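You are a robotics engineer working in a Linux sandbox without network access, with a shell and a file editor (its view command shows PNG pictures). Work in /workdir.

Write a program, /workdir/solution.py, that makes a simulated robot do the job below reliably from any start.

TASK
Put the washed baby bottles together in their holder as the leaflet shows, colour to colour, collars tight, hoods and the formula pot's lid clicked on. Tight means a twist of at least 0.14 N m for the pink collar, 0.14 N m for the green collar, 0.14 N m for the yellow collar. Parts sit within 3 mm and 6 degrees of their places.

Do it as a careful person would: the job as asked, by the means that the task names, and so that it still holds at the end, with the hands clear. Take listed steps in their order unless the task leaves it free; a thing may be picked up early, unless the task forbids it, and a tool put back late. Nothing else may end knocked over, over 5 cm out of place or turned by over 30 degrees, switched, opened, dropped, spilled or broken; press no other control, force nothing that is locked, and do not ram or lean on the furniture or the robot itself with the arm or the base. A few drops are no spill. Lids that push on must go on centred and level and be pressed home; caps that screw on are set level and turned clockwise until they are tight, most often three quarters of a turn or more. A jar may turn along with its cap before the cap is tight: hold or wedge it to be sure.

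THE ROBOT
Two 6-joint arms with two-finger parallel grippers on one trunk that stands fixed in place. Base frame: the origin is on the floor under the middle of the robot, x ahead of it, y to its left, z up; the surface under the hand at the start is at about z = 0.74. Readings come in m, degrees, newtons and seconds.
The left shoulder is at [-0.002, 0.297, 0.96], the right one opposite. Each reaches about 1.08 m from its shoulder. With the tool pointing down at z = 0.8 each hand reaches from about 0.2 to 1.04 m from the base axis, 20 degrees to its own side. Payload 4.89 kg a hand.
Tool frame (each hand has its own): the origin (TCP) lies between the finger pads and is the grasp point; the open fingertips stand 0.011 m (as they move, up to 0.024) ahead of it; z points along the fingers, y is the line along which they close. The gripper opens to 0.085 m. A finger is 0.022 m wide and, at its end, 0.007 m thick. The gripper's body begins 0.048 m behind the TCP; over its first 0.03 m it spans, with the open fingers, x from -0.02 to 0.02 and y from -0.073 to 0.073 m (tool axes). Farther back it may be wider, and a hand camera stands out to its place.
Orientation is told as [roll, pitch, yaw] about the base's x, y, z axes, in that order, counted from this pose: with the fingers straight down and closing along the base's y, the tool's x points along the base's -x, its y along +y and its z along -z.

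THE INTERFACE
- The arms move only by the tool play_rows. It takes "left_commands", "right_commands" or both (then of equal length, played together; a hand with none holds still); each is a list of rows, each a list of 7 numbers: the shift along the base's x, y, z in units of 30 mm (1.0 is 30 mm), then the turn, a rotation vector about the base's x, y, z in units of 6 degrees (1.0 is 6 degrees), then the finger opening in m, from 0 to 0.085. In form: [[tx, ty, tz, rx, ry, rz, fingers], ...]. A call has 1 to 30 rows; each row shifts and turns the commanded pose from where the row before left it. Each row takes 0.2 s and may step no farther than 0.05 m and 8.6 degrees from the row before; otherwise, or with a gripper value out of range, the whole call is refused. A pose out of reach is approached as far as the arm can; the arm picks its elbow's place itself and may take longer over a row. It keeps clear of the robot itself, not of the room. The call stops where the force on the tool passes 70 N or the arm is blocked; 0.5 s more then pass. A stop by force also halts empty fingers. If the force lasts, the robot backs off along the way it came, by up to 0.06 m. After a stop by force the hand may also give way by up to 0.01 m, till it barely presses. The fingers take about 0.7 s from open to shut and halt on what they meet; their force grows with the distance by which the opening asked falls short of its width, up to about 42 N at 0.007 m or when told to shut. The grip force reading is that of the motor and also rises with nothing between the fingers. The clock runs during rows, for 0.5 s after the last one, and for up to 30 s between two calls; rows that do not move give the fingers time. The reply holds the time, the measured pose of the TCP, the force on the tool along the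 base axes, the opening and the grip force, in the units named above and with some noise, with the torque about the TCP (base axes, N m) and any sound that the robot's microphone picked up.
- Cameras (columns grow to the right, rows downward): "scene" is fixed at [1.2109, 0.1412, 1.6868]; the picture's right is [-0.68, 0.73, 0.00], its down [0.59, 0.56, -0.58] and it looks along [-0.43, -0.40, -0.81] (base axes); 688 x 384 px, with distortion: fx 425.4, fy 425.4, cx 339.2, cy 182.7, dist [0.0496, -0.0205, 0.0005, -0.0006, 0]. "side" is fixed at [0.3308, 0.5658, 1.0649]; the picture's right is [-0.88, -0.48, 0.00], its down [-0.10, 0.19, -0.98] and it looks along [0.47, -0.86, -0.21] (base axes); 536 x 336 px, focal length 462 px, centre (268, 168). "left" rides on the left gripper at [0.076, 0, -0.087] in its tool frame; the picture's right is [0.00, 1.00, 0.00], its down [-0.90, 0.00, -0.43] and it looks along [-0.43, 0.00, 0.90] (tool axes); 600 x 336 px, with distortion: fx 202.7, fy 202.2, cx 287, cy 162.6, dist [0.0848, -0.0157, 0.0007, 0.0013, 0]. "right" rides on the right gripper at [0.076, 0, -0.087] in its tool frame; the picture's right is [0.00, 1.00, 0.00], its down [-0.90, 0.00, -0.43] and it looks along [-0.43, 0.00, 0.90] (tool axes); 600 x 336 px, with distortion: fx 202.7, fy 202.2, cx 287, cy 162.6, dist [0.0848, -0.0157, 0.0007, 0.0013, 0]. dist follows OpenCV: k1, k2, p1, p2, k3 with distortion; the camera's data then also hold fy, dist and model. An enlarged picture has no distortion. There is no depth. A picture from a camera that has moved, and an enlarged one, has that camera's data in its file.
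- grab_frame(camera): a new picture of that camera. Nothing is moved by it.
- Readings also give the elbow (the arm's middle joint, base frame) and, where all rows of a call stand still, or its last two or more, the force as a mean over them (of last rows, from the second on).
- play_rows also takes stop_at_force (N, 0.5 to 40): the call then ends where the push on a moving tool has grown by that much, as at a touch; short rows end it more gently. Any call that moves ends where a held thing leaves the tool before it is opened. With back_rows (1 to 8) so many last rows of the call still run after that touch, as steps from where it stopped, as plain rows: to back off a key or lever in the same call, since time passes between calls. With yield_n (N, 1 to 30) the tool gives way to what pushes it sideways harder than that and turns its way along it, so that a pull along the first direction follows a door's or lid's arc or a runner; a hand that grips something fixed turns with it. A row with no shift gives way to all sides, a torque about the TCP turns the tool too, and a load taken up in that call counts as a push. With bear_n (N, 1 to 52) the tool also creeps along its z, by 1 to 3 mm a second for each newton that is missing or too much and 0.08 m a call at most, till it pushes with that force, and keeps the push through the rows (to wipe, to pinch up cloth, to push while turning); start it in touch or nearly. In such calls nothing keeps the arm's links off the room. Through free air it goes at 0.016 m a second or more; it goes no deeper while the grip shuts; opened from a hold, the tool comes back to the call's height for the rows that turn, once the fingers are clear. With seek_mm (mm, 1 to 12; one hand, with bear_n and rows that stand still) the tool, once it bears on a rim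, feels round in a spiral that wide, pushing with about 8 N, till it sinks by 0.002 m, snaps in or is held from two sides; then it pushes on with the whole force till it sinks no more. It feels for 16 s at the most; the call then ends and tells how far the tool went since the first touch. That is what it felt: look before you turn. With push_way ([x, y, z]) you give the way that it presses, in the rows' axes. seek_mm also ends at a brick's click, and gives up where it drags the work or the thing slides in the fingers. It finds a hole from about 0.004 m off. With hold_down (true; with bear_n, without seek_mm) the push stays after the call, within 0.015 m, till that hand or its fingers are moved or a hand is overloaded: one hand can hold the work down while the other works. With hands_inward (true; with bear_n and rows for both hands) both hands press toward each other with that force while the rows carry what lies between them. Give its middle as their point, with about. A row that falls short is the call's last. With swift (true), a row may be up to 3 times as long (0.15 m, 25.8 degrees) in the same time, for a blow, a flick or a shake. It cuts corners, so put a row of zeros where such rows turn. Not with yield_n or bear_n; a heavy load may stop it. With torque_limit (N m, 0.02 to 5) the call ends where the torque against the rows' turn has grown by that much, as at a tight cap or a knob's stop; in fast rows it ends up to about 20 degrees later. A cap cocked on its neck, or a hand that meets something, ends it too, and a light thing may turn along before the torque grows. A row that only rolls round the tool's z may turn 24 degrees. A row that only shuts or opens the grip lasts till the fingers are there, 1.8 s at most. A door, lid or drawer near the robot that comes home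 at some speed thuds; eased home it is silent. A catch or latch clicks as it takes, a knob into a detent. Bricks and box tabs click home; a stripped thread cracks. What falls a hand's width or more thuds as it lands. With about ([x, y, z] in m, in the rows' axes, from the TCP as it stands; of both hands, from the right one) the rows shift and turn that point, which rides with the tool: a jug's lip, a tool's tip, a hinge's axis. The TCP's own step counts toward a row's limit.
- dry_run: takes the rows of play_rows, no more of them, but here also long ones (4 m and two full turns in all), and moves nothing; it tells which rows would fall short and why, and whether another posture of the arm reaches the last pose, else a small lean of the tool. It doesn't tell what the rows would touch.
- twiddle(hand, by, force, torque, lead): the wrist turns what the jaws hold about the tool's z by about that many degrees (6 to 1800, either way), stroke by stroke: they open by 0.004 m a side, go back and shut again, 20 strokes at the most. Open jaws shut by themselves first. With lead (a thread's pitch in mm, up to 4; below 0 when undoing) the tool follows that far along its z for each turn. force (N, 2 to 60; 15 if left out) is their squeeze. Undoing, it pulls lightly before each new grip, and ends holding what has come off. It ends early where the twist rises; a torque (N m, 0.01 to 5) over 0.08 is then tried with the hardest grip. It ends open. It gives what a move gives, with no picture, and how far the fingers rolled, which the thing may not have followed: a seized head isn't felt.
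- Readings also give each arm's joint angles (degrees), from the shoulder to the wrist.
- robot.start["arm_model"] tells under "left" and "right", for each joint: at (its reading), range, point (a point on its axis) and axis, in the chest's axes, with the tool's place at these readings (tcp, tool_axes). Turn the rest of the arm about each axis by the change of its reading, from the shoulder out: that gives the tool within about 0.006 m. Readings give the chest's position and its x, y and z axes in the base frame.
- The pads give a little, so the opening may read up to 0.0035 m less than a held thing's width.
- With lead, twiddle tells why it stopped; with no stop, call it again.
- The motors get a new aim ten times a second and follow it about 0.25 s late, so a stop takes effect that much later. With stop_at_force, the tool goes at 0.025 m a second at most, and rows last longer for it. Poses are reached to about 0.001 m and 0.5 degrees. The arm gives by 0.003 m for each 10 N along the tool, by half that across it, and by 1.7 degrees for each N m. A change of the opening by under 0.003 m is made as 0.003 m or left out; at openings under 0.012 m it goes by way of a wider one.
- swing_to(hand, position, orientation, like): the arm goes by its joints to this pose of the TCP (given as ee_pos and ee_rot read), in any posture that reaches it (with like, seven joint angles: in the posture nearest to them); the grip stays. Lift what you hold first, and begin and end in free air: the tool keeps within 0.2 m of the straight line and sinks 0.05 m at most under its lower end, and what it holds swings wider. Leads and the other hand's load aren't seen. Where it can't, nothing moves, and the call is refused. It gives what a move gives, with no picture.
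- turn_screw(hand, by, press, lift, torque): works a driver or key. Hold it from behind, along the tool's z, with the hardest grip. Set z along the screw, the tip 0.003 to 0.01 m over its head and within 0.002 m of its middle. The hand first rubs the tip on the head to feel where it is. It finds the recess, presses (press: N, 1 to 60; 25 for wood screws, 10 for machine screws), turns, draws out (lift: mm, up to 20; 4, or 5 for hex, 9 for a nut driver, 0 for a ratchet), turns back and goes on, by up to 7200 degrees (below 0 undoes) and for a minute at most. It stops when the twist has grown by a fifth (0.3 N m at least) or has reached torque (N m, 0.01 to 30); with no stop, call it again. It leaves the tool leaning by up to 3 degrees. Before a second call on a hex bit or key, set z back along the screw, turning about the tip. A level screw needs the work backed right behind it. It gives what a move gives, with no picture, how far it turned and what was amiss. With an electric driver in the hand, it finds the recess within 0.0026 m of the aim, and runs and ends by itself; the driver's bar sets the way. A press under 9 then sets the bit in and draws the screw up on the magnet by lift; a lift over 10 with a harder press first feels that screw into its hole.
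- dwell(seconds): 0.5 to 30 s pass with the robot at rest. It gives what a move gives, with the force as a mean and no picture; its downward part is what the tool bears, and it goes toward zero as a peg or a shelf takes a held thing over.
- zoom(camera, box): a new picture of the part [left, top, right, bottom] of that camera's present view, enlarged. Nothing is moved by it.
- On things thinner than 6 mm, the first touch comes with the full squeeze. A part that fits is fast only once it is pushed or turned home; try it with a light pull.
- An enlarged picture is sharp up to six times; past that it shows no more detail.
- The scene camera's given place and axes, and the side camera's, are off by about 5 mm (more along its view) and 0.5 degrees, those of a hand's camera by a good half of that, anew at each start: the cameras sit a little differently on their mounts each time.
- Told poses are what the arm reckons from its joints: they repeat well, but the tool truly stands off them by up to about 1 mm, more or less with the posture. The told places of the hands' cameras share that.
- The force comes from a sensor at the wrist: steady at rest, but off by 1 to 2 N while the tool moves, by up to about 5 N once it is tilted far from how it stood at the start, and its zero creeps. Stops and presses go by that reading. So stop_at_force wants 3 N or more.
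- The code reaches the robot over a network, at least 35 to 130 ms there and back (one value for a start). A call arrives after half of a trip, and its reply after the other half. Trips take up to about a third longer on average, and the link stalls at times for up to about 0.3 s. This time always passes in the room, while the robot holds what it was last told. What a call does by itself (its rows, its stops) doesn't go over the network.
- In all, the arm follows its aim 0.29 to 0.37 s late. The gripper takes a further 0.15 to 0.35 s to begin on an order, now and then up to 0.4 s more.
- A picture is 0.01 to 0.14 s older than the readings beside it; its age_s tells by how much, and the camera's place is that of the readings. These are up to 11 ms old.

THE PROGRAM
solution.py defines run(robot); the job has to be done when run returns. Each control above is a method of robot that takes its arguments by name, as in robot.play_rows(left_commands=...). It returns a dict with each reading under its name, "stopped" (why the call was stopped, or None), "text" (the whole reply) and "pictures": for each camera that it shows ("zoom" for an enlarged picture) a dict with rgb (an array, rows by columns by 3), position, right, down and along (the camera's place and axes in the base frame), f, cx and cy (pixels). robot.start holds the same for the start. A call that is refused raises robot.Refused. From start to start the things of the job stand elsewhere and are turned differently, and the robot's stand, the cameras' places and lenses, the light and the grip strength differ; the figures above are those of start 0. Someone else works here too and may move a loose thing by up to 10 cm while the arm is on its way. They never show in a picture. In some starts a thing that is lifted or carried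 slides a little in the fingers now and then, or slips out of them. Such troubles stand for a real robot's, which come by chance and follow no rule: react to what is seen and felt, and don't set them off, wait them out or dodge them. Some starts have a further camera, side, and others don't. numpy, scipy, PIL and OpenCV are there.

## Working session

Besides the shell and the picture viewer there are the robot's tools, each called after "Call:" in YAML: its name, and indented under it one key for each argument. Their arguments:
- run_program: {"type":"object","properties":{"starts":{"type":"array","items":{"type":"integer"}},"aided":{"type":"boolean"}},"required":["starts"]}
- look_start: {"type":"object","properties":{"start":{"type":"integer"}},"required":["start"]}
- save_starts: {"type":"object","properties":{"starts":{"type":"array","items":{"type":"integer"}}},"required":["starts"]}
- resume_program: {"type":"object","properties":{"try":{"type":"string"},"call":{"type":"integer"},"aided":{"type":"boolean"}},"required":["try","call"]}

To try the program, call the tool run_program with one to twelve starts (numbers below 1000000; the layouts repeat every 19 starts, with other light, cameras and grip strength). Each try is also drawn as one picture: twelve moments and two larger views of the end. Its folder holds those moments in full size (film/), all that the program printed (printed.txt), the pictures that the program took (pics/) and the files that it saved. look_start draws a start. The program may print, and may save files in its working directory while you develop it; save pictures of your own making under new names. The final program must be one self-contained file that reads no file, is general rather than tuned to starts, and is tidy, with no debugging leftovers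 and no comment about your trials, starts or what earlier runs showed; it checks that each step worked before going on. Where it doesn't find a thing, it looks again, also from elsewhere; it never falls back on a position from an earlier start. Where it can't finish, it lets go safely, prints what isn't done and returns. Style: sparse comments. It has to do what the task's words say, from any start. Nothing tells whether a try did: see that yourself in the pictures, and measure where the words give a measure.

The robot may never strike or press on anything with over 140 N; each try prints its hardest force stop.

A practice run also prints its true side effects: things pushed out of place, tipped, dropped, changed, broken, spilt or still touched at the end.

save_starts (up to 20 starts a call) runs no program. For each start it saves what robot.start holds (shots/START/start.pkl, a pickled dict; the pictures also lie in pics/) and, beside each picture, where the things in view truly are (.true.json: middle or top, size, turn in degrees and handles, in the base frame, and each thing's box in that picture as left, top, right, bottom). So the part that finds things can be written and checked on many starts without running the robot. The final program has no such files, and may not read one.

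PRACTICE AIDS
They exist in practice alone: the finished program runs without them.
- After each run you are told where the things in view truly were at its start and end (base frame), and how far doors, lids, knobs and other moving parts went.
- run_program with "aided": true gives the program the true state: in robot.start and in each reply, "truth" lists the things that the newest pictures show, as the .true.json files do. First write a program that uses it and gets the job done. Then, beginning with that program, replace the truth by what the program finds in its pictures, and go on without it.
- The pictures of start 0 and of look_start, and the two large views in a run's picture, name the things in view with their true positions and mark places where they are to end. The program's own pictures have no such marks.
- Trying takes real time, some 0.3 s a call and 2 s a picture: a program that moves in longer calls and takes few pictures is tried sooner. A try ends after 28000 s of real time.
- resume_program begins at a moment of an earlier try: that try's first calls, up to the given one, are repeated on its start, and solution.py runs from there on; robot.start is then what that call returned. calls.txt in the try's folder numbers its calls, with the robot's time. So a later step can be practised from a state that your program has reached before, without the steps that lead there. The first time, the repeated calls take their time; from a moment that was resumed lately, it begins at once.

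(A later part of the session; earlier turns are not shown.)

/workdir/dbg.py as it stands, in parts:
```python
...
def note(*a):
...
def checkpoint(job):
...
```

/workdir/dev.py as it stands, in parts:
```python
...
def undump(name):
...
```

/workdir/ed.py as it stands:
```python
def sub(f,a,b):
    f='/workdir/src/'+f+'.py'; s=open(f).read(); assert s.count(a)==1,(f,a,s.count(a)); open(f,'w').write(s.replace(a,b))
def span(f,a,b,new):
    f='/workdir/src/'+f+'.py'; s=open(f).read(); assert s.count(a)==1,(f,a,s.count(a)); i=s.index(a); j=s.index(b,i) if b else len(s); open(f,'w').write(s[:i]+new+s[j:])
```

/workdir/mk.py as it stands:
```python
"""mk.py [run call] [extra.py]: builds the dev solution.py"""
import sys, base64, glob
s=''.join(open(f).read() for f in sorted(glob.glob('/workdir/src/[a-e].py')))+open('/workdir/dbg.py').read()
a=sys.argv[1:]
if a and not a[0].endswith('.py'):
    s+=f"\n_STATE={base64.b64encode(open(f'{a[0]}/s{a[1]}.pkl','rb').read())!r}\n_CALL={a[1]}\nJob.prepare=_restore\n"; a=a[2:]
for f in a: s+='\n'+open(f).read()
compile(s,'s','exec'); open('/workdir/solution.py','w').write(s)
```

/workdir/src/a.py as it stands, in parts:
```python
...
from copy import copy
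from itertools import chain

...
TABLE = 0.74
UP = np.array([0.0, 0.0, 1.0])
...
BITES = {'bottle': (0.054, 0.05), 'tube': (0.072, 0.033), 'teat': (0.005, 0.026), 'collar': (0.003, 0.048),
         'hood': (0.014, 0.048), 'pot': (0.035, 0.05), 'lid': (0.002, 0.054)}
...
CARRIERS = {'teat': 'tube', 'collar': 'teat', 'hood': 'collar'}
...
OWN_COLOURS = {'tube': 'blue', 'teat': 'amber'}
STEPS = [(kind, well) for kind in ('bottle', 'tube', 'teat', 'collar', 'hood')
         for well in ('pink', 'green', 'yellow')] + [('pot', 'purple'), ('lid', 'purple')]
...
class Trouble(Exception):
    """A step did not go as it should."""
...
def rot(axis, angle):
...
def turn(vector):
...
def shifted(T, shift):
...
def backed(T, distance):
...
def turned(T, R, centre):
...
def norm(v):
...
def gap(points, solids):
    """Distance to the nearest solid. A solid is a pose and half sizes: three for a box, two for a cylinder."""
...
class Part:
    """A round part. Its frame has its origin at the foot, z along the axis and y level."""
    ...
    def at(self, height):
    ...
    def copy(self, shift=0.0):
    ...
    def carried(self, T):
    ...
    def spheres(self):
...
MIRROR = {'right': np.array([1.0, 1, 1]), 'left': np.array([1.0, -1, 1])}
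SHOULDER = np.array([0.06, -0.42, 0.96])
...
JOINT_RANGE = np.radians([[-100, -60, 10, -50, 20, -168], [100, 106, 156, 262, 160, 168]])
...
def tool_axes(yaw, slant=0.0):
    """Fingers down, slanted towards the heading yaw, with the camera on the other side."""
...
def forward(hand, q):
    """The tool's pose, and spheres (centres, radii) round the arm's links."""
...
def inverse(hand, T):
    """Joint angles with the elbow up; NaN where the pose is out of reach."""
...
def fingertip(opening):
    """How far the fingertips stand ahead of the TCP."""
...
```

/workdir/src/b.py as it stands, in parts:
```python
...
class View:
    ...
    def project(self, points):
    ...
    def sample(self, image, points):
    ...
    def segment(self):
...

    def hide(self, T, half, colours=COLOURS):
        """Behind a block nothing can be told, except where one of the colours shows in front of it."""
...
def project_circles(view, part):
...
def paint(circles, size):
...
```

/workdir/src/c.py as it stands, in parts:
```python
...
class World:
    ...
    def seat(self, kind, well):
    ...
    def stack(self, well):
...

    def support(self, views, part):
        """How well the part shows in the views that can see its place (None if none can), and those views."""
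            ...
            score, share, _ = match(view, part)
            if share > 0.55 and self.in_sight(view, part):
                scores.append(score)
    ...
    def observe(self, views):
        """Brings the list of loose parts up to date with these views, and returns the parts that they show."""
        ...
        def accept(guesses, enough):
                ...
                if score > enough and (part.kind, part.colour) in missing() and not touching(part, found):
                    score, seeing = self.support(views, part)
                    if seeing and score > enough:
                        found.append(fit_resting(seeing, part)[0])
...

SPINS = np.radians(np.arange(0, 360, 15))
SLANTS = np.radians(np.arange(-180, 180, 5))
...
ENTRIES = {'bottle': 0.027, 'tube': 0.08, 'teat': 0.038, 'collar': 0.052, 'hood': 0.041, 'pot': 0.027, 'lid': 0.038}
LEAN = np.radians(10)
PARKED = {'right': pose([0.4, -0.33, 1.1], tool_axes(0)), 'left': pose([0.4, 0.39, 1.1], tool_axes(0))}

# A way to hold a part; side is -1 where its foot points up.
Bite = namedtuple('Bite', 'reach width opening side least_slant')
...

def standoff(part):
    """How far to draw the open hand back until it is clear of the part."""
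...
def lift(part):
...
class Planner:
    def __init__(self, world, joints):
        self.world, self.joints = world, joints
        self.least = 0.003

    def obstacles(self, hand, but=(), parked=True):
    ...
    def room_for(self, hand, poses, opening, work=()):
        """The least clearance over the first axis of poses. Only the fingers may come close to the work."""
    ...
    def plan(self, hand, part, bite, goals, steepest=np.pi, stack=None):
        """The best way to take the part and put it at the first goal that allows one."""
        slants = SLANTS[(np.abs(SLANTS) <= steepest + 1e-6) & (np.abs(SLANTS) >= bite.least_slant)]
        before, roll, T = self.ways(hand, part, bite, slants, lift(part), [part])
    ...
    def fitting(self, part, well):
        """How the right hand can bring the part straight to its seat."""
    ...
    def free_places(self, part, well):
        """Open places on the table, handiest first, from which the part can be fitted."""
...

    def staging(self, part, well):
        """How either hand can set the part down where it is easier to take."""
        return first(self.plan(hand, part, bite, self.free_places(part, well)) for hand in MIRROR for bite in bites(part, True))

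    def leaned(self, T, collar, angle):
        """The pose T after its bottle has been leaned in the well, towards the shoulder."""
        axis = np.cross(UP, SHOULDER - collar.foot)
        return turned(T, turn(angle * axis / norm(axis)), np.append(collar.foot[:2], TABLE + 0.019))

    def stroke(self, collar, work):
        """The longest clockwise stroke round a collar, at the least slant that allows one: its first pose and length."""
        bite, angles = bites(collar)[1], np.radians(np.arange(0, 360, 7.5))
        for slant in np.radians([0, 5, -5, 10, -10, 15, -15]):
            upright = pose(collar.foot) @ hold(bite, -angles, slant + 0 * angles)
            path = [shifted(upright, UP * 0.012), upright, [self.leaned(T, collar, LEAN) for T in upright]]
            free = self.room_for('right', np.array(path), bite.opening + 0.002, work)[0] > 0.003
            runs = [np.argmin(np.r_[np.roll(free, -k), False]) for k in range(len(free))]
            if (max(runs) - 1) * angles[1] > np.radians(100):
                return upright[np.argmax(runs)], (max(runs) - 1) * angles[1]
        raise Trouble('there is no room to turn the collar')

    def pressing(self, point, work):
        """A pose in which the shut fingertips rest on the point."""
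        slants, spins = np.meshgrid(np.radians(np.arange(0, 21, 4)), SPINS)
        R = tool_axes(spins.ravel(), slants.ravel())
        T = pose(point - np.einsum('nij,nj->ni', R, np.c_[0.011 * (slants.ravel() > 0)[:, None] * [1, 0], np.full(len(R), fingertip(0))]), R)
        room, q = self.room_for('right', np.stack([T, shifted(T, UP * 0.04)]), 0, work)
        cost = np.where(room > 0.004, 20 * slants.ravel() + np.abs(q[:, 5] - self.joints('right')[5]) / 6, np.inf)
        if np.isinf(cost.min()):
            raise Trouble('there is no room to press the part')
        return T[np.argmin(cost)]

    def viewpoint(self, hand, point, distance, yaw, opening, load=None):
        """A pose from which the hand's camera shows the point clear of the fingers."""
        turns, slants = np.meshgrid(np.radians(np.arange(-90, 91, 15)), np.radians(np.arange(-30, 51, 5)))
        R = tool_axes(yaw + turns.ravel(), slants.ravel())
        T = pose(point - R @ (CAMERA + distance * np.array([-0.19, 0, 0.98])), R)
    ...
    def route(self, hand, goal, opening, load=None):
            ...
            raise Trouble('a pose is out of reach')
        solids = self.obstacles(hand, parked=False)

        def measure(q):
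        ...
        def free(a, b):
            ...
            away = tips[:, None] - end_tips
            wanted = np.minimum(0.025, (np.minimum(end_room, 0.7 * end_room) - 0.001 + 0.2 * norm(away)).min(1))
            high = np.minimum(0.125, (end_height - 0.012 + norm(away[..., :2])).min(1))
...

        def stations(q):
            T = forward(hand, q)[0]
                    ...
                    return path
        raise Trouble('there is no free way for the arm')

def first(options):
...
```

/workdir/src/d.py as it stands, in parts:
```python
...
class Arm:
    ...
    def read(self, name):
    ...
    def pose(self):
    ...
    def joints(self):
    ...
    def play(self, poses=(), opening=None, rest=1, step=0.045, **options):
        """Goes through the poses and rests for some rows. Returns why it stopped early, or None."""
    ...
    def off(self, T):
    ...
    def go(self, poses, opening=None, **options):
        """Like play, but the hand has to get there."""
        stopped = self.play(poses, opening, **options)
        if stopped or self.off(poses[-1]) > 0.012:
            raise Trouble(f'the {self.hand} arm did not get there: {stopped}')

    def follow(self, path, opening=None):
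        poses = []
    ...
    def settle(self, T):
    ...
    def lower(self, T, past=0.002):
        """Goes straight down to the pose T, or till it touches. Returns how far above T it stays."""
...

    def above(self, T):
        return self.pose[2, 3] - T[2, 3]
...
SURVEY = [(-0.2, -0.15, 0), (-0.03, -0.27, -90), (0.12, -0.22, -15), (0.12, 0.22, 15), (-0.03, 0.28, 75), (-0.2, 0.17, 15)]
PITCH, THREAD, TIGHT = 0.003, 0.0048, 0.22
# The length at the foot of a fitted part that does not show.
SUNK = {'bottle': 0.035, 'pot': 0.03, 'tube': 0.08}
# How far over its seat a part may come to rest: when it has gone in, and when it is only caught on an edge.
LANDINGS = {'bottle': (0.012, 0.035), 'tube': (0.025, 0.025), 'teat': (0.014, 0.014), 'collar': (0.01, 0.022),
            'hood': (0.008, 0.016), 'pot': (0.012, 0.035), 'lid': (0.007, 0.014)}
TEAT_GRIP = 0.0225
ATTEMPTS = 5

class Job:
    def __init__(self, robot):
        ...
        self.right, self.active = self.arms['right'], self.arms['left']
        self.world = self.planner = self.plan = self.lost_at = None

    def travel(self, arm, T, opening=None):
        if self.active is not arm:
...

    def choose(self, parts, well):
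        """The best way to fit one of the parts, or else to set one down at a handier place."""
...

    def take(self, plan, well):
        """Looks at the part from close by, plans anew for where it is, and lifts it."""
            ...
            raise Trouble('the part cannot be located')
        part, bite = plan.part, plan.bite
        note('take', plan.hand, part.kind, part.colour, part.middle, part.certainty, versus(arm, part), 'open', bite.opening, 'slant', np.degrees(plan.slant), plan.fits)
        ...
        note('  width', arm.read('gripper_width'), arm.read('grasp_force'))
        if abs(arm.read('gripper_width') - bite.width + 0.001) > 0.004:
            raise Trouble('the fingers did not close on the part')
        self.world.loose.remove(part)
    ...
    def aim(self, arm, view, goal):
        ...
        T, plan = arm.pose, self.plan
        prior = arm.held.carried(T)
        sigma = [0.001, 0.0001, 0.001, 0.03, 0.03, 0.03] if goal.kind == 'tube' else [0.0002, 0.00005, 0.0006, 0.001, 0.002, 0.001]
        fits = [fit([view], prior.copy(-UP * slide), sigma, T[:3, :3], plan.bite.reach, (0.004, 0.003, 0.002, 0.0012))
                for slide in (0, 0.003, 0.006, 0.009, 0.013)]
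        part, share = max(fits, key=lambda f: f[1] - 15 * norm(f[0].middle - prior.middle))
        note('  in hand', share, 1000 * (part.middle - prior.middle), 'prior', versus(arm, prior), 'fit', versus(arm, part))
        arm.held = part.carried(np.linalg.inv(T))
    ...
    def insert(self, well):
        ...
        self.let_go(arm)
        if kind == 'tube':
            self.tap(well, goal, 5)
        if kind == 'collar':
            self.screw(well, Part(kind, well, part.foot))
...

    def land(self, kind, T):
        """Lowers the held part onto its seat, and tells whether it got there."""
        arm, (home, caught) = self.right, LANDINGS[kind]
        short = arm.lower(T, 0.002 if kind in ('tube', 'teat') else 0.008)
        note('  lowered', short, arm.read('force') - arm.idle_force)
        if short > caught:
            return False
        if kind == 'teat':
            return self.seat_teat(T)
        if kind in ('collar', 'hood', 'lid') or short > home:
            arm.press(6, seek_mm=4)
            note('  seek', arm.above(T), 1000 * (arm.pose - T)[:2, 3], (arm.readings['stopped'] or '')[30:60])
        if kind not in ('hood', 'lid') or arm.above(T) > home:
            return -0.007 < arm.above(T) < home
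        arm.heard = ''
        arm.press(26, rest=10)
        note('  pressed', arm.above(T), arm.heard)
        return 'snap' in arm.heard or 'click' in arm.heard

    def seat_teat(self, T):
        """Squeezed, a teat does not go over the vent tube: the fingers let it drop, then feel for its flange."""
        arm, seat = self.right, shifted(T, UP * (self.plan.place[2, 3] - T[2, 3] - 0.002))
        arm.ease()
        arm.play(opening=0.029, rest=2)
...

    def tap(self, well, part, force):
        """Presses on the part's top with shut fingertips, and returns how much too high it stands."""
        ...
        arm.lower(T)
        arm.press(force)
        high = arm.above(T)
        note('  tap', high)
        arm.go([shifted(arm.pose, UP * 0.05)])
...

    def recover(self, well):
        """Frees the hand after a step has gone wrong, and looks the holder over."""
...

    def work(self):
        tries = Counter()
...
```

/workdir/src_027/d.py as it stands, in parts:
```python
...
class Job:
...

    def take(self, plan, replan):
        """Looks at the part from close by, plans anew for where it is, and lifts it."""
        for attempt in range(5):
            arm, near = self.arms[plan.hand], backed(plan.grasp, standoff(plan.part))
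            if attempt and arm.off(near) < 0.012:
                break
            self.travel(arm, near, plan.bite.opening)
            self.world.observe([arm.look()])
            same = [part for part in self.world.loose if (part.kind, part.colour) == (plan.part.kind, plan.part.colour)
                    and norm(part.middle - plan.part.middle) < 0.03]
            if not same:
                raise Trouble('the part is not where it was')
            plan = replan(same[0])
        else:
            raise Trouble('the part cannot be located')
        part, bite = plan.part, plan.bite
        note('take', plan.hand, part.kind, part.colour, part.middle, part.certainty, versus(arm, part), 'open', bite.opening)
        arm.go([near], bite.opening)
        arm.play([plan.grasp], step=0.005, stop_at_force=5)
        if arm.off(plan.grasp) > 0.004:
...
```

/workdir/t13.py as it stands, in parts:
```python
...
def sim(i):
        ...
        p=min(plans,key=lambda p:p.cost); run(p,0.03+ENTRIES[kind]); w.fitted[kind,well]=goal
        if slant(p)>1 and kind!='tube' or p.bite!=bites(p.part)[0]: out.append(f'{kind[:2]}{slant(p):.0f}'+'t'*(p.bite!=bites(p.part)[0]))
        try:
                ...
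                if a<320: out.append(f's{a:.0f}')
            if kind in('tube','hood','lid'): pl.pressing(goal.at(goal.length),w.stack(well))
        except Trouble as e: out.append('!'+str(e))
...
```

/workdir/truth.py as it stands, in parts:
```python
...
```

```bash
cd /workdir; python - <<'E'
from ed import *
sub('c',"def support(self, views, part):","def support(self, views, part, least_share=0.55):")
sub('c',"if share > 0.55 and self.in_sight","if share > least_share and self.in_sight")
sub('c',"""            score, seeing = self.support(views, part)
            part, share = fit_resting""","""            score, seeing = self.support(views, part, 0.25)
            part, share = fit_resting""")
sub('d',"""        stopped = self.play(poses, opening, **options)
        if stopped or""","""        stopped = self.play(poses, opening, **options)
        if not stopped and 0.006 < self.off(poses[-1]) < 0.04:
            note('  short of aim', 1000 * (self.pose - poses[-1])[:3, 3])
            stopped = self.play(poses[-1:], step=0.01)
        if stopped or""")
sub('d',"for slide in (0, 0.003, 0.006, 0.009, 0.013)]","for slide in (0, 0.003, 0.006, 0.009, 0.013, -0.004, -0.008)]")
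span('d',"# How far over its seat a part may come","ATTEMPTS",'''# How far over its seat a part may come to rest: when it has gone in, and when it is only caught on an edge.
LANDINGS = {'bottle': (0.012, 0.035), 'tube': (0.025, 0.025), 'teat': (0.016, 0.016), 'collar': (0.0085, 0.023),
            'hood': (0.0045, 0.014), 'pot': (0.012, 0.035), 'lid': (0.0035, 0.012)}
TEAT_GRIP = 0.0195
''')
sub('d',"""        if abs(arm.read('gripper_width') - bite.width + 0.001) > 0.004:
""","""        width = TEAT_GRIP + 0.002 if part.kind == 'teat' else bite.width - 0.001
        if abs(arm.read('gripper_width') - width) > 0.004 or arm.read('grasp_force') < 2:
""")
span('d',"    def land(self","    def seat_teat(",'''    def land(self, kind, T):
        """Lowers the held part onto its seat, and tells whether it got there."""
        arm, (home, caught) = self.right, LANDINGS[kind]
        arm.heard = ''
        short = arm.lower(T, 0.002 if kind in ('tube', 'teat') else 0.008)
        note('  lowered', short, arm.read('force') - arm.idle_force)
        if not -0.007 < short < caught:
            return False
        if kind == 'teat':
            return self.seat_teat(T)
        for width in (3, 5, 5):
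            if arm.above(T) < home or arm.clicked():
                break
            arm.press(6, seek_mm=width)
            note('  seek', arm.above(T), 1000 * (arm.pose - T)[:2, 3], (arm.readings['stopped'] or '')[30:60])
        if kind in SNAPPING:
            for force in (12, 18, 23):
                if not arm.clicked():
                    arm.press(force, rest=5)
                    note('  pressed', arm.above(T), force, arm.heard)
        return arm.above(T) < home or arm.clicked()

''')
sub('d',"ATTEMPTS = 5","SNAPPING = ('hood', 'lid')\nATTEMPTS = 5")
sub('d',"""    def above(self, T):""","""    def clicked(self):
        return 'snap' in self.heard or 'click' in self.heard

    def above(self, T):""")
sub('d',"""        if kind == 'tube':
            self.tap(well, goal, 5)
""","""        if kind == 'tube' and not -0.004 < self.tap(well, goal, 5) < 0.003:
            self.doubt(kind, well)
        if kind in SNAPPING and not arm.clicked() and not -0.004 < self.tap(well, goal, 32) < 0.0015 and not arm.clicked():
            self.doubt(kind, well)
""")
sub('d',"""    def land(self""","""    def doubt(self, kind, well):
        raise Trouble('the part does not sit as it should')

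    def land(self""")
sub('d',"""        arm.press(force)
        high = arm.above(T)
""","""        arm.press(force, rest=4 + force // 5)
        arm.ease()
        high = arm.above(T)
""")
E
python mk.py; cat > t30.py <<'E'
from t13 import *
# top views of the hard layouts
ims=[]
for i in map(int,sys.argv[1:]):
    run=f'runs/025_start{i}' if i<10 else f'runs/026_start{i}'
    fs=sorted(glob.glob(run+'/v*.pkl')); 
    V=undump(fs[-1])[0]
    if len(V)==1: V=[undump(f)[0][0] for f in fs]
    w=world(i); c=w.rack[:3,3]
    v=min(V,key=lambda v:norm(v.project(c)-v.centre)/100+norm((v.eye-c)[:2])*5)
    x,y=np.meshgrid(np.linspace(0.15,-0.15,400),np.linspace(0.15,-0.15,400),indexing='ij')
    P=np.stack([x+c[0],y+c[1],0*x+TABLE+0.01],-1)
    ims.append(np.dstack([v.sample(v.image[...,k]*200,P) for k in (2,1,0)]).clip(0,255).astype(np.uint8))
    print(i,w.holder[:2,3],(c-w.holder[:3,3])[:2].round(3),np.degrees(np.arctan2(w.rack[1,0],w.rack[0,0])).round())
cv2.imwrite('v/a.png',tile(ims,4,1,sys.argv[1:]))
E
python t30.py 2 3 10 7
```

```text
Traceback (most recent call last):
  File "/workdir/t30.py", line 7, in <module>
    V=undump(fs[-1])[0]
             ~~^^^^
IndexError: list index out of range
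```

```bash
cd /workdir; ls runs/025_start2 | head; sed -i "s#run+'/v\*.pkl'#run+'/*.pkl'#" t30.py; python t30.py 2 3 10 7
```

```text
calls.txt
film
film.png
pics
printed.txt
solution.py
survey.pkl
2 [ 0.7584 -0.2055] [0.102 0.253] 0.0
3 [ 0.7577 -0.2038] [0.105 0.251] 0.0
10 [ 0.6579 -0.2532] [0.097 0.263] 0.0
7 [ 0.9081 -0.1547] [0.104 0.25 ] 0.0
```

View /workdir/v/a.png

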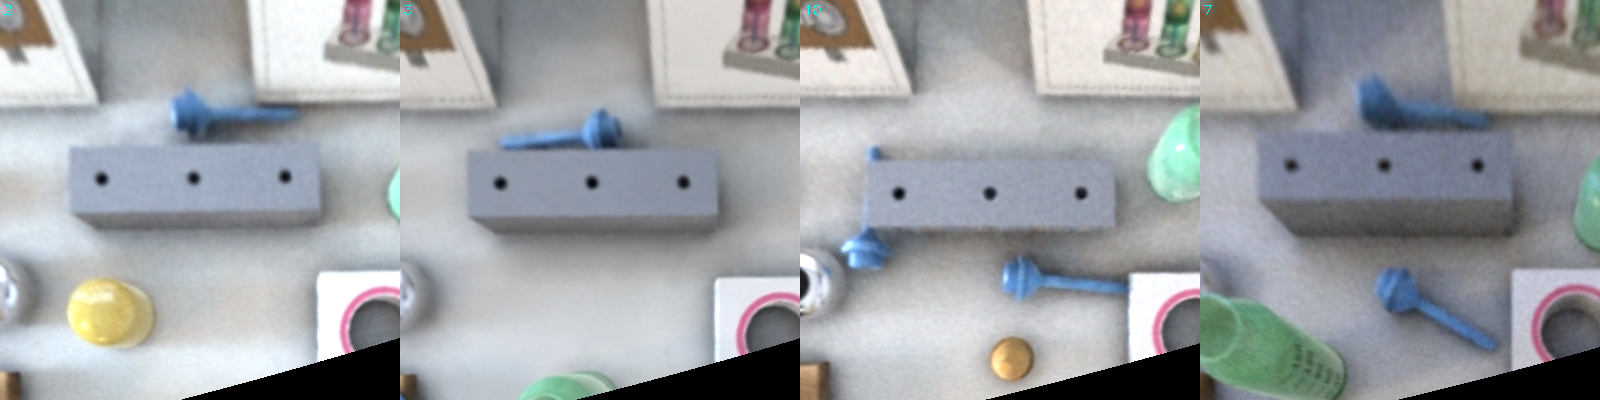

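```bash
cd /workdir; python - <<'E'
from ed import *
span('c',"# A way to hold a part","def standoff",'''# A way to hold a part, with the slants that it allows; side is -1 where the part's foot points up.
Bite = namedtuple('Bite', 'reach width opening slants side', defaults=(SLANTS, 1))
Plan = namedtuple('Plan', 'hand part bite slant grasp goal place fits cost')
# Two more ways to get a vent tube out of a tight spot: by its stem, or by the faces of its flange.
STEM_BITES = [Bite(reach, 0.008, 0.021, SLANTS[np.abs(SLANTS) > 1.2]) for reach in (0.042, 0.028)]
PINCH = Bite(0.0815, 0.003, 0.018, np.array([0, np.pi]))


def bites(part, any_way=False):
    reach, width = BITES[part.kind]
    ways = [Bite(reach, width, max(width, 2 * part.radius) + slack) for slack in (0.02, 0.009)]
    if part.axis[2] < -0.7:
        return [bite._replace(reach=part.length - reach, side=-1) for bite in ways]
    return [ways[0], *STEM_BITES, ways[1], PINCH] if any_way and part.kind == 'tube' else ways


def hold(bite, spin, slant):
    """The tool's pose in the frame of a part that it holds, slanted against the part's axis."""
    slant = np.asarray(slant, float)
    if bite.width == PINCH.width:
        R = rot(2, spin) @ rot(0, np.pi / 2) @ rot(2, slant)
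        return pose(bite.reach * UP - (0.0125 + fingertip(bite.width)) * R[..., 2], R)
    sin, cos = np.sin(slant), np.cos(slant)
    contact = np.stack([0.006 * bite.side * sin, 0 * sin, fingertip(bite.width) - 0.007 + 0 * sin], -1)
    lead = 0.007 * np.abs(cos) + (0.011 - 0.006 * np.abs(sin)) * np.abs(sin)
    R = tool_axes(spin, slant)
    return pose((bite.reach + bite.side * lead)[..., None] * UP - np.einsum('...ij,...j->...i', R, contact), R)


''')
sub('c',"slants = SLANTS[(np.abs(SLANTS) <= steepest + 1e-6) & (np.abs(SLANTS) >= bite.least_slant)]","slants = bite.slants[np.abs(bite.slants) <= steepest + 1e-6]")
sub('c',"SPINS = np.radians(np.arange(0, 360, 15))","SPINS = np.radians(np.arange(0, 360, 10))")
sub('d',"""        prior = arm.held.carried(T)
""","""        prior = arm.held.carried(T)
        if view.filling(prior) < 0.25:
            arm.held = None
            raise Trouble('the part is not in the fingers')
""")
sub('d',"note('  in hand', share,","note('  in hand', share, view.filling(prior),")
sub('b',"""    def hide(self""","""    def filling(self, part):
        \"\"\"The share of the part's silhouette that shows its colour.\"\"\"
        self.segment()
        inside = paint(project_circles(self, part), self.size) * self.open
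        return (inside * self.masks[part.colour]).sum() / (inside.sum() + 1)

    def hide(self""")
E
python t13.py 0 2 3 7 10 & python t13.py 15 16 8 11 12 17; wait
cat > t31.py <<'E'
from dev import *
import collections
D=collections.defaultdict(list)
for f in glob.glob('runs/029_*/v*.pkl'):
    V,T,held,tr=undump(f)
    if held: D[held[0]].append(V[0].filling(Part(*held).carried(T)))
for k in D: print(k,np.sort(D[k])[:6].round(2))
E
python t31.py
```

```text
15 4s ROUTEa!tube [r90/54] [r25/53] s142 ho10 po5
0 4s [r30/70] [r80/54] co15 po15 [r40/74] ROUTEb!lid
2 4s bo15 [r90/18] s150 [r30/70]
16 5s [r20/70] [r80/21] [r80/54] co15 FAIL!lidp[ 0.27 -0.27]
3 5s [l90/18] [r80/54] te10 s142 [r20/70] li10
8 5s tu50t [l120/43] [r100/21] te5 s142 [r25/68] ho10 [r30/74]
7 4s [r20/70] bo10 [r25/70] [r105/54] FAIL!tubey[0.17 0.23] te10 te5 co10 !there is no room to turn the collar co5 [r25/68] ho15 FAIL!hoodg[0.1  0.09] [r40/74]
11 5s [r20/70] [r80/54] [r90/18] [r40/53] s142 co15 co5 [r35/74]
10 4s [r80/21] [l90/18] s142 co10 ho15
12 5s [r20/70] [r80/54] [l80/21] te10 s135 s142 ho10 [r35/70]
17 5s [r25/70] bo10 [r80/54] [r35/53] s135 s142 [r35/68] [l0/68] po10
tube [0.75 0.76 0.77 0.79 0.79 0.79]
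pot [0.86 0.9  0.92 0.92 0.94 0.94]
collar [0.77 0.77 0.78 0.78 0.79 0.8 ]
lid [0.95 0.95 0.98 0.98 0.99 0.99]
hood [0.83 0.83 0.83 0.85 0.91 0.92]
bottle [0.89 0.89 0.91 0.92 0.93 0.93]
teat [0.   0.78 0.8  0.82 0.82 0.83]
```

```bash
cd /workdir; cat > t32.py <<'E'
from t13 import *
def why(pl,hand,poses,opening,work):
    """best candidates and what limits them"""
    q=inverse(hand,poses); ok=np.isfinite(q).all((0,-1))
    if not ok.any(): return 'unreachable'
    c,r=pl.spheres(hand,q[:,ok],opening); obs=pl.obstacles(hand,work)
    g=np.stack([gap(c,[o])-r for o in obs],-1)
    room=g.min((0,2,3)); b=np.argmax(room); i=np.unravel_index(np.argmin(g[:,b]),g[:,b].shape)
    o=obs[i[2]]
    return f'{ok.sum()} reach; best {room[b]*1000:.1f} idx {np.nonzero(ok)[0][b]} pose {i[0]} sphere {i[1]} obstacle {(o[0][:3,3]-pl.world.room[:3,3]).round(2)} {o[1].round(2)}'
def grasp_why(pl,part):
    for hand in MIRROR:
        for bite in bites(part,True):
            T=(part.frame@hold(bite,SPINS,bite.slants[:,None])).reshape(-1,4,4)
            steep=np.arccos(-T[:,2,2].clip(-1,1)); T=T[(np.abs(T[:,2,1])<0.51)&(steep<np.radians(63))]
            path=np.stack([T,backed(T,standoff(part)/2),backed(T,standoff(part)),shifted(T,UP*0.03)])
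            print(hand,bite.width,bite.opening,why(pl,hand,path,bite.opening,[part]))
def setup(i,upto,keep=None):
    w=world(i); Q={h:inverse(h,PARKED[h]) for h in MIRROR}; pl=Planner(w,lambda h:Q[h])
    for kind,well in STEPS:
        if (kind,well)==upto: break
        g=w.seat(kind,well); ps=[p for p in w.loose if (p.kind,p.colour)==(kind,g.colour)]
        p=max(ps,key=lambda p:norm((p.middle-w.holder[:3,3])[:2]-(keep if keep is not None else 0))); w.loose.remove(p); w.fitted[kind,well]=g
    return w,pl,Q
if __name__=='__main__':
    w,pl,Q=setup(7,('tube','yellow'),[0.17,0.23]); p=[p for p in w.loose if p.kind=='tube'][0]; print(p.foot,p.axis,w.furniture[-2][0][:3,3]); grasp_why(pl,p)
    w,pl,Q=setup(16,('lid','purple')); p=w.loose[0]; print(p.foot); grasp_why(pl,p)
    w,pl,Q=setup(7,('collar','pink')); c=w.seat('collar','pink'); w.fitted['collar','pink']=c
    bite=bites(c)[1]; angles=np.radians(np.arange(0,360,7.5))
    for s in (0,5,-5,10,-10,15,-15,20,-20):
        up=pose(c.foot)@hold(bite,-angles,np.radians(s)+0*angles)
        path=np.array([shifted(up,UP*0.012),up,[pl.leaned(T,c,LEAN) for T in up]])
        r=pl.room_for('right',path,bite.opening+0.002,w.stack('pink'))[0]
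        print(s,''.join('.' if x==-1 else 'x' if x<0.003 else 'o' for x in r))
E
python t32.py
```

```text
[1.0786 0.0295 0.7436] [0.0103 0.9848 0.1736] [ 1.1427 -0.1552  0.705 ]
right 0.033 0.054000000000000006 unreachable
right 0.008 0.021 unreachable
right 0.008 0.021 unreachable
right 0.033 0.043000000000000003 unreachable
right 0.003 0.018 unreachable
left 0.033 0.054000000000000006 unreachable
left 0.008 0.021 unreachable
left 0.008 0.021 unreachable
left 0.033 0.043000000000000003 unreachable
left 0.003 0.018 2 reach; best -17.4 idx 1 pose 0 sphere 38 obstacle [-0.07  0.45  0.  ] [0.03 0.03 0.1 ]
[ 0.9243 -0.5784  0.74  ]
right 0.054 0.074 521 reach; best 0.6 idx 411 pose 0 sphere 35 obstacle [ 0.23 -0.   -0.04] [0.07 0.21 0.31]
right 0.054 0.063 521 reach; best 0.6 idx 411 pose 0 sphere 35 obstacle [ 0.23 -0.   -0.04] [0.07 0.21 0.31]
left 0.054 0.074 unreachable
left 0.054 0.063 unreachable
0 ................................................
5 ................................................
-5 ................................................
10 ooooo.................................oooooxxooo
-10 ..............oooooxx...ooooo...................
15 oooooo..............................oooooooxxooo
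-15 ............oooooooxx...oooooo..................
20 ooooooo.............................ooooooxxxooo
-20 ............ooooooxxx...ooooooo.................
```

```bash
cd /workdir; cat > t33.py <<'E'
from t32 import *
import t13
orig=Planner.route
def route(self,hand,goal,opening,load=None):
    try: return orig(self,hand,goal,opening,load)
    except Trouble:
        solids=self.obstacles(hand,parked=False)
        for name,q in (('start',self.joints(hand)),('end',inverse(hand,goal))):
            T=forward(hand,q)[0]; print(name,hand,(T[:3,3]-self.world.room[:3,3]).round(3),T[:3,2].round(2),T[:3,0].round(2),np.degrees(q).round())
            for nm,P in [('at',T)]+[(f'up{u}',shifted(T,UP*u)) for u in (0.02,0.05,0.11,0.18)]+[(f'bk{u}',backed(T,u)) for u in (0.03,0.07,0.15)]:
                qq=inverse(hand,P)
                if np.isnan(qq).any(): print('  ',nm,'unreach',end=''); continue
                c,r=self.spheres(hand,qq,opening,load); g=np.stack([gap(c,[o])-r for o in solids],-1); i=np.unravel_index(np.argmin(g),g.shape)
                print('  ',nm,f'{g.min()*1000:.0f} s{i[0]} o{(solids[i[1]][0][:3,3]-self.world.room[:3,3])[:2].round(2)}',end='')
            print()
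        raise
Planner.route=route
for i in map(int,sys.argv[1:]): sim(i)
E
python t33.py 0 15
```

```text
start right [ 0.266 -0.321  0.055] [ 0.56 -0.32 -0.77] [-0.66  0.38 -0.64] [-14.  81.  26. 146. 100.  13.]
   at 6 s46 o[-0.44 -0.57]   up0.02 6 s46 o[-0.44 -0.57]   up0.05 6 s46 o[-0.44 -0.57]   up0.11 6 s46 o[-0.44 -0.57]   up0.18 6 s46 o[-0.44 -0.57]   bk0.03 15 s46 o[-0.44 -0.57]   bk0.07 18 s20 o[0.22 0.  ]   bk0.15 51 s46 o[-0.44 -0.57]
end right [-0.234  0.094  0.055] [ 0.64 -0.   -0.77] [-0.77  0.   -0.64] [ 18.  37. 130. 205. 102.  14.]
   at 111 s48 o[-0.81  0.25]   up0.02 123 s48 o[-0.81  0.25]   up0.05 145 s48 o[-0.81  0.25]   up0.11 177 s36 o[-0.    0.12]   up0.18 185 s36 o[-0.    0.12]   bk0.03 112 s48 o[-0.81  0.25]   bk0.07 122 s48 o[-0.81  0.25]   bk0.15 163 s48 o[-0.81  0.25]
0 5s [r30/70] [r80/54] co15 po15 [r40/74] ROUTEb!lid
start right [0.015 0.077 0.179] [-0.22  0.6  -0.77] [ 0.26 -0.72 -0.64] [   1.   33.   86.  103.   53. -114.]
   at 43 s0 o[-0.    0.04]   up0.02 59 s0 o[-0.    0.12]   up0.05 85 s0 o[-0.    0.12]   up0.11 143 s0 o[-0.    0.12]   up0.18 155 s38 o[-0.45 -0.57]   bk0.03 65 s0 o[-0.    0.04]   bk0.07 96 s0 o[-0.    0.04]   bk0.15 77 s38 o[-0.45 -0.57]
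end right [-0.25   0.391  0.065] [ 0.46 -0.61 -0.64] [ 0.39 -0.51  0.77] [ 63.  55.  64.  93. 134. -53.]
   at 15 s42 o[-0.26  0.59]   up0.02 -5 s42 o[-0.26  0.59]   up0.05 -33 s42 o[-0.26  0.59]   up0.11 -43 s41 o[-0.26  0.59]   up0.18 -43 s41 o[-0.26  0.59]   bk0.03 -2 s42 o[-0.26  0.59]   bk0.07 -12 s42 o[-0.26  0.59]   bk0.15 -49 s38 o[-0.26  0.59]
15 4s ROUTEa!tube [r90/54] [r25/53] s142 ho10 po5
```

```bash
cd /workdir; python - <<'E'
from ed import *
# ---- planner
span('c',"        def stations(q):","        raise Trouble('there is no free way","""        def stations(q, scatter):
            T = forward(hand, q)[0]
            inward = (SHOULDER * MIRROR[hand] + 0.15 * MIRROR[hand] * [0, 1, 0] - T[:3, 3]) * [1, 1, 0]
            poses = [shifted(T, UP * up + inward / norm(inward) * back)
                     for up in (0.05, 0.11, 0.18) for back in (0, 0.06, 0.16)] + [backed(T, 0.07), backed(T, 0.15)]
            options = [*inverse(hand, np.array(poses)), *np.clip(q + self.random.normal(0, 0.25, (scatter, 6)), *JOINT_RANGE)]
            return [q, *islice((p for p in options if np.isfinite(p).all() and free(q, p)), 14)]

        if free(start, end):
            return [start, end]
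        homes = [np.append(inverse(hand, pose([x, y * MIRROR[hand][1], 1.08], tool_axes(0)))[:5], roll)
                 for x, y in ((0.5, -0.25), (0.65, -0.2)) for roll in (start[5], end[5])]
        for scatter, widening in ((0, 0.2), (300, 0.08), (600, 0.0)):
            early, late, known = stations(start, scatter), stations(end, scatter), {}
            for middles in ([[]], [[h] for h in homes] + [homes[:2], homes[2:]]):
                paths = [[start, a, *m, b, end] for a in early for b in late for m in middles]
                paths.sort(key=lambda p: np.abs(np.diff(p, axis=0) * [1, 1, 0.7, 0.3, 0.3, 0.1]).sum())
                for path in paths[:400]:
                    legs = [(a, b, a.tobytes() + b.tobytes()) for a, b in zip(path[1:-2], path[2:-1])]
                    if all(known[key] if key in known else known.setdefault(key, free(a, b)) for a, b, key in legs):
                        return path
""")
sub('c',"- 0.001 + 0.2 * norm(away))","- 0.001 + widening * norm(away))")
sub('c',"        solids = self.obstacles(hand, parked=False)\n","        solids, widening = self.obstacles(hand, parked=False), 0.2\n")
sub('c',"        self.least = 0.003\n","        self.least, self.random = MARGINS[0], np.random.default_rng(0)\n")
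sub('c',"LEAN = np.radians(10)\n","LEAN = np.radians(10)\n# The clearance wanted round the hand's somewhat roomy model, and the least that will do.\nMARGINS = (0.003, -0.002)\n")
sub('a',"import chain","import chain, islice")
span('c',"    def staging(self","    def leaned(",'''    def staging(self, part, well):
        """How either hand can set the part down where it is easier to take."""
        return first(self.plan(hand, part, bite, self.free_places(part, well)) for hand in MIRROR for bite in bites(part, True))

    def graspable(self, part, loose, fitted):
        """Whether a hand could get at the part if these others were about."""
        world = copy(self.world)
        world.loose, world.fitted = loose, fitted
        ways = Planner(world, self.joints).ways
        return any(np.isfinite(ways(hand, part, bite, bite.slants, lift(part), [part])[0]).any()
                   for hand in MIRROR for bite in bites(part, True))

    def best(self, parts, well):
        """The best way to fit one of the parts, or else to move it or what hems it in to a handier place."""
        for self.least in MARGINS:
            plans = [plan for plan in (self.fitting(part, well) for part in parts) if plan]
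            plan = min(plans, key=lambda p: p.cost) if plans else first(self.staging(part, well) for part in parts)
            if plan:
                return plan
        for part in parts:
            near = [other for other in self.world.loose if other is not part and norm(other.middle - part.middle) < 0.16]
            if self.graspable(part, [], self.world.fitted):
                plan = first(self.staging(other, well) for other in sorted(near, key=lambda o: norm(o.middle - part.middle)))
                if plan:
                    return plan
        raise Trouble('there is no way to take the part')

''')
span('c',"    def stroke(self","    def viewpoint(",'''    def stroke(self, collar, work):
        """A long clockwise stroke round a collar, at a small slant: its first pose and its length."""
        bite, angles, options = bites(collar)[1], np.radians(np.arange(0, 360, 5)), []
        for slant in np.radians([0, 5, -5, 10, -10, 15, -15]):
            upright = pose(collar.foot) @ hold(bite, -angles, slant + 0 * angles)
            path = [shifted(upright, UP * 0.012), upright, [self.leaned(T, collar, LEAN) for T in upright]]
            free = self.room_for('right', np.array(path), bite.opening + 0.002, work)[0] > 0.003
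            runs = [np.argmin(np.r_[np.roll(free, -k), False]) - 1 for k in range(len(free))]
            if max(runs) * angles[1] > np.radians(35):
                options.append((min(max(runs) * angles[1], 1.8) - 3 * abs(slant), upright[np.argmax(runs)], max(runs) * angles[1]))
        if not options:
            raise Trouble('there is no room to turn the collar')
        return max(options, key=lambda option: option[0])[1:]

    def pressing(self, point, opening, work):
        """A pose in which the fingertips rest round the point."""
        slants, spins = (a.ravel() for a in np.meshgrid(np.radians(np.arange(-20, 21, 4)), SPINS))
        R = tool_axes(spins, slants)
        tips = np.c_[0.011 * np.sign(slants.round(3)), 0 * slants, 0 * slants + fingertip(opening)]
        T = pose(point - np.einsum('nij,nj->ni', R, tips), R)
        room, q = self.room_for('right', np.stack([T, shifted(T, UP * 0.05)]), opening, work)
        cost = np.where(room > 0.003, 20 * np.abs(slants) + np.abs(q[:, 5] - self.joints('right')[5]) / 6, np.inf)
        if np.isinf(cost.min()):
            raise Trouble('there is no room to press the part')
        return T[np.argmin(cost)]

''')
# ---- job
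span('d',"    def choose(self","    def take(self","")
span('d',"    def take(self","        part, bite = plan.part",'''    def take(self, plan, replan):
        """Looks at the part from close by, plans anew for where it is, and lifts it."""
        for attempt in range(5):
            arm, near = self.arms[plan.hand], backed(plan.grasp, standoff(plan.part))
            if attempt and arm.off(near) < 0.012:
                break
            self.travel(arm, near, plan.bite.opening)
            self.lost_at = plan.part.middle
            same = [part for part in self.world.observe([arm.look()])
                    if (part.kind, part.colour) == (plan.part.kind, plan.part.colour) and norm(part.middle - self.lost_at) < 0.03]
            if not same:
                self.world.loose = [part for part in self.world.loose if part is not plan.part]
                raise Trouble('the part is not where it was')
            plan = replan(same[0])
            if plan is None or plan.part is not same[0]:
                raise Trouble('the part is hemmed in')
        else:
            raise Trouble('the part cannot be located')
''')
span('d',"        if kind == 'tube' and not -0.004","    def land(self",'''        self.finish(kind, well, part)

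    def finish(self, kind, well, part):
        """Makes fast a part that has been let go on its seat, and checks it."""
        arm, high, fast = self.right, 0.0, True
        if kind == 'tube' or kind in SNAPPING and not arm.clicked():
            high = self.tap(kind, well, 5 if kind == 'tube' else 32)
        if kind == 'collar':
            fast = self.screw(well, Part(kind, well, part.foot))
            high = self.tap(kind, well, 4, 0.033)
        if high < -0.005:
            del self.world.fitted[kind, well]
            raise Trouble('the part has come off')
        if not fast or high > (0.0015 if kind in SNAPPING else 0.003) and not (kind in SNAPPING and arm.clicked()):
            self.unsound.add((kind, well))
        if kind in CARRIERS.values():
            view = arm.look()
            self.track([view])
            if not self.confirm([view], kind, well) and kind != 'collar':
                raise Trouble('the part did not stay in its place')

''')
span('d',"    def tap(self","    def recover(self",'''    def tap(self, kind, well, force, opening=0.0):
        """Presses on a part's top with the fingertips, and returns how much too high it stands."""
        arm, part = self.right, self.world.fitted[kind, well]
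        T = self.planner.pressing(part.at(part.length), opening, self.world.stack(well))
        self.travel(arm, shifted(T, UP * 0.05), opening)
        arm.go([shifted(T, UP * 0.02)])
        for options in ({}, {'seek_mm': 3}) if arm.lower(T, 0.007) > -0.005 else ():
            arm.press(force, rest=4 + force // 5, **options)
            arm.ease()
            if arm.above(T) < 0.003 or opening:
                break
        high = arm.above(T)
        note('  tap', high, kind)
        arm.go([shifted(arm.pose, UP * 0.055)], step=0.02)
        return high

    def screw(self, well, collar):
        """Turns the collar stroke by stroke, and tells whether it got tight."""
        arm, opening = self.right, bites(collar)[1].opening
        start, length = self.planner.stroke(collar, self.world.stack(well))
        self.travel(arm, shifted(start, UP * 0.06), opening)
        arm.play([start], step=0.005, stop_at_force=5)
        total, tight = 0.0, 0
        while True:
            arm.settle(start)
            idle = arm.read('ft_torque')
            arm.play(opening=0.0)
            if total < FREE_RUN - 0.1:
                angle = min(length, FREE_RUN - total)
                sunk = self.run_down(collar, angle)
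                collar, start = collar.copy(-UP * sunk), shifted(start, -UP * sunk)
            else:
                twists = self.tighten(collar, length, idle, 3 - tight)
                angle, tight = len(twists) * NUDGE, tight + sum(twist > TIGHT for twist in twists)
            total += angle
            arm.ease()
            arm.play(opening=opening)
            if tight >= 3 or total > 2 * FREE_RUN:
                arm.go([shifted(arm.pose, UP * 0.06)], step=0.015)
                return tight >= 3
            arm.go([turned(start, rot(2, -a), collar.foot) for a in np.linspace(angle, 0, int(angle / 0.13) + 2)])

    def run_down(self, collar, angle):
        """Turns the gripped collar down its thread, and returns how far it sank."""
        arm = self.right
        level = arm.pose
        arm.press(7)
        top = shifted(level, UP * arm.above(level))
        arm.press(7, [shifted(turned(top, rot(2, -a), collar.foot), -UP * PITCH * a / (2 * np.pi))
                      for a in np.linspace(0, angle, int(angle / 0.13) + 2)[1:]], rest=3)
        note('  stroke', np.degrees(angle), -arm.above(top), arm.read('ft_torque'), arm.read('gripper_width'), arm.readings['stopped'])
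        return np.clip(-arm.above(top), 0, 0.0005 + PITCH * angle / (2 * np.pi))

    def tighten(self, collar, length, idle, wanted):
        """Wedges the bottle in its well by leaning it, and nudges the collar on. Returns the twists felt."""
        arm, leans = self.right, np.linspace(0, LEAN, 7)[1:]
        leaned = self.planner.leaned(pose(collar.foot), collar, LEAN)
        centre, axis = leaned[:3, 3], leaned[:3, 2]
        arm.press(15, [self.planner.leaned(arm.pose, collar, a) for a in leans], way=-axis)
        twists = []
        while (len(twists) + 1) * NUDGE < min(length, 2.5) and sum(twist > TIGHT for twist in twists) < wanted:
            arm.press(15, [turned(arm.pose, turn(-axis * NUDGE * k / 3), centre) for k in (1, 2, 3)], 2, -axis)
            twists.append((arm.read('ft_torque') - idle + np.cross(arm.pose[:3, 3] - centre, arm.read('force'))) @ axis)
        note('  twists', np.round(twists, 2))
        arm.press(8, [self.planner.leaned(arm.pose, collar, -a) for a in leans])
        return twists

''')
sub('d',"PITCH, THREAD, TIGHT = 0.003, 0.0048, 0.22","# The thread's pitch, the turn that runs a collar down it, the small turns after that, and the twist sought.\nPITCH, FREE_RUN, NUDGE, TIGHT = 0.003, np.radians(600), np.radians(6), 0.21")
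sub('d',"        self.world = self.planner = self.plan = self.lost_at = None\n","        self.world = self.planner = self.plan = self.lost_at = None\n        self.unsound = set()\n")
span('d',"    def work(self",None,'''    def attempt(self, action, well, *details):
        try:
            action(well, *details)
        except Trouble as trouble:
            print(f'At the {well} well: {trouble}.')
            note('TROUBLE', well, details, trouble)
            for _ in range(3):
                try:
                    return self.recover(well)
                except Trouble as trouble:
                    note('TROUBLE in recovery', trouble)

    def add(self, well, kind):
        def replan(part):
            return self.planner.best([part], well) if part.kind == kind and part.colour == colour else self.planner.staging(part, well)

        colour = OWN_COLOURS.get(kind, well)
        self.take(self.planner.best(self.find(kind, well), well), replan)
        self.insert(well) if self.plan.fits else self.set_down()

    def bring_out(self, well):
        """Moves a part that the bottles would shut in, while the way to it is still open."""
        complete = {step: self.world.seat(*step) for step in STEPS}
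        plan = first(self.planner.staging(part, well) for part in self.world.loose
                     if part.kind != 'bottle' and not self.planner.graspable(part, [], complete))
        if plan:
            self.take(plan, lambda part: self.planner.staging(part, well))
            self.set_down()

    def work(self):
        for _ in range(3):
            self.attempt(self.bring_out, 'green')
        tries, fitted = Counter(), self.world.fitted
        while True:
            stuck = {step[1] for step in STEPS if step in self.unsound or tries[step] >= ATTEMPTS and step not in self.world.fitted}
            step = first(step for step in STEPS if step not in self.world.fitted and step[1] not in stuck)
            if step is None:
                return
            tries[step] += 1
            checkpoint(self)
            self.attempt(self.add, *step[::-1])


def run(robot):
    job = Job(robot)
    job.prepare()
    job.work()
    job.travel(job.right, PARKED['right'])
    print('not done:', [step for step in STEPS if step not in job.world.fitted], job.unsound)
''')
sub('d',"ATTEMPTS = 5","ATTEMPTS = 7")
s=open('t13.py').read()
a=s.index("    for kind,well in STEPS:\n        goal")
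b=s.index("        if slant(p)>1 and")
s=s[:a]+'''    complete={step:w.seat(*step) for step in STEPS}
    for p in list(w.loose):
        if p.kind!='bottle' and not pl.graspable(p,[],complete):
            st=pl.staging(p,'green')
            if st: out.append(f'<{p.kind} {st.hand[0]}{np.degrees(st.slant):.0f}>'); run(st,0.03); w.loose.append(st.goal)
    for kind,well in STEPS:
        for _ in range(5):
            goal=w.seat(kind,well); parts=[p for p in w.loose if (p.kind,p.colour)==(kind,goal.colour)]
            try: p=pl.best(parts,well)
            except Trouble: out.append(f'FAIL!{kind}{well[0]}{(parts[0].middle-w.holder[:3,3])[:2].round(2)}'); w.loose.remove(parts[0]); w.fitted[kind,well]=goal; p=None; break
            if pl.least<0: out.append('~')
            if p.fits: break
            out.append(f'[{p.part.kind[:2]} {p.hand[0]}{np.degrees(p.slant):.0f}/{p.bite.opening*1000:.0f}]'); run(p,0.03); w.loose.append(p.goal)
        if p is None: continue
        run(p,0.03+ENTRIES[kind]); w.fitted[kind,well]=goal
'''+s[b:]
s=s.replace("p.bite!=bites(p.part)[0]","p.bite.opening!=bites(p.part)[0].opening").replace("if kind in('tube','hood','lid'): pl.pressing(goal.at(goal.length),w.stack(well))","if kind in('tube','hood','lid','collar'): pl.pressing(goal.at(goal.length),0.033*(kind=='collar'),w.stack(well))")
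open('t13.py','w').write(s)
E
(python t13.py 0 1 2 3 4 5 6 7 8 > v/o1.txt & python t13.py 9 10 11 12 13 14 15 16 17 18 > v/o2.txt; wait); cat v/o1.txt v/o2.txt
```

```text
0 7s [bo r30/70] [tu r-80/54] co15 po15 [li r40/74]
1 7s [bo r25/70] [tu r80/54] [tu r-85/54] co5 po5 li5
2 6s bo15 [tu r0/18] s155 [po r30/70]Traceback (most recent call last):
  File "/workdir/t13.py", line 46, in <module>
    for i in map(int,sys.argv[1:]): sim(i)
                                    ~~~^^^
  File "/workdir/t13.py", line 37, in sim
    if slant(p)>1 and kind!='tube' or p.bite.opening!=bites(p.part)[0].opening: out.append(f'{kind[:2]}{slant(p):.0f}'+'t'*(p.bite.opening!=bites(p.part)[0].opening))
                                                                                                                       ~~~^^~~~~~~~~~~~~~~~~~~~~~~~~~~~~~~~~~~~~~~~~~
TypeError: can't multiply sequence by non-int of type 'numpy.bool'
Traceback (most recent call last):
  File "/workdir/t13.py", line 46, in <module>
    for i in map(int,sys.argv[1:]): sim(i)
                                    ~~~^^^
  File "/workdir/t13.py", line 37, in sim
    if slant(p)>1 and kind!='tube' or p.bite.opening!=bites(p.part)[0].opening: out.append(f'{kind[:2]}{slant(p):.0f}'+'t'*(p.bite.opening!=bites(p.part)[0].opening))
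                                                                                                                       ~~~^^~~~~~~~~~~~~~~~~~~~~~~~~~~~~~~~~~~~~~~~~~
TypeError: can't multiply sequence by non-int of type 'numpy.bool'
```

```bash
cd /workdir; sed -i "s/'t'\*(p.bite/'t'*int(p.bite/" t13.py; (python t13.py 3 4 5 6 7 8 9 10 > v/o1.txt & python t13.py 11 12 13 14 15 16 17 18 > v/o2.txt; wait); cat v/o1.txt v/o2.txt; python mk.py
```

```text
3 6s [tu l180/18] [tu r-80/54] te10 s150 [po r-20/70] li10
4 6s te5 [te r-30/53] s130 co15 s145 ho10 po15 [li r35/74]
5 7s s135 co5 s145 [ho r-30/68] [po r-20/70] [li r25/74]
6 7s tu55t s145 [co r-25/68] [po r-30/70] li5
7 6s <hood r25> [bo r20/70] bo10 [bo r25/70] [tu r-105/54] FAIL!tubey[0.17 0.23] te10 te5 co10 s50 co5 [co r-25/68] ho15 ho5 [li r40/74]
8 7s tu50t [tu l-120/43] [tu r100/21] te5 s145 [co r-25/68] ho10 [li r30/74]
9 7s [bo r30/70] [tu r-90/54] te5 te5 s135 s145 ho15
10 6s [tu r-80/21] [tu l180/18] s150 co10 ho15
11 7s [bo r20/70] [tu r-80/54] [tu r0/18] [te r-40/53] s145 co15 co5 [li r35/74]
12 8s [bo r20/70] [tu r80/54] [tu l-80/21] te10 s135 s145 ho10 [po r-35/70]
13 7s tu55t te5 [te r20/53] s145 co5 s155 [po r-20/70] [li r25/74]
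14 7s bo10 [tu r80/54] [te r25/53] po5
15 11s [tu r90/54] [te r-25/53] s145 ho10 po5
16 9s [bo r20/70] [tu r-80/21] [tu r-80/54] co15 ~ li5
17 7s [bo r25/70] bo10 [tu r80/54] [te r35/53] s135 s145 [ho r-35/68] [ho l0/68] po10
18 6s tu55t s155 po10 [li r35/74]
```

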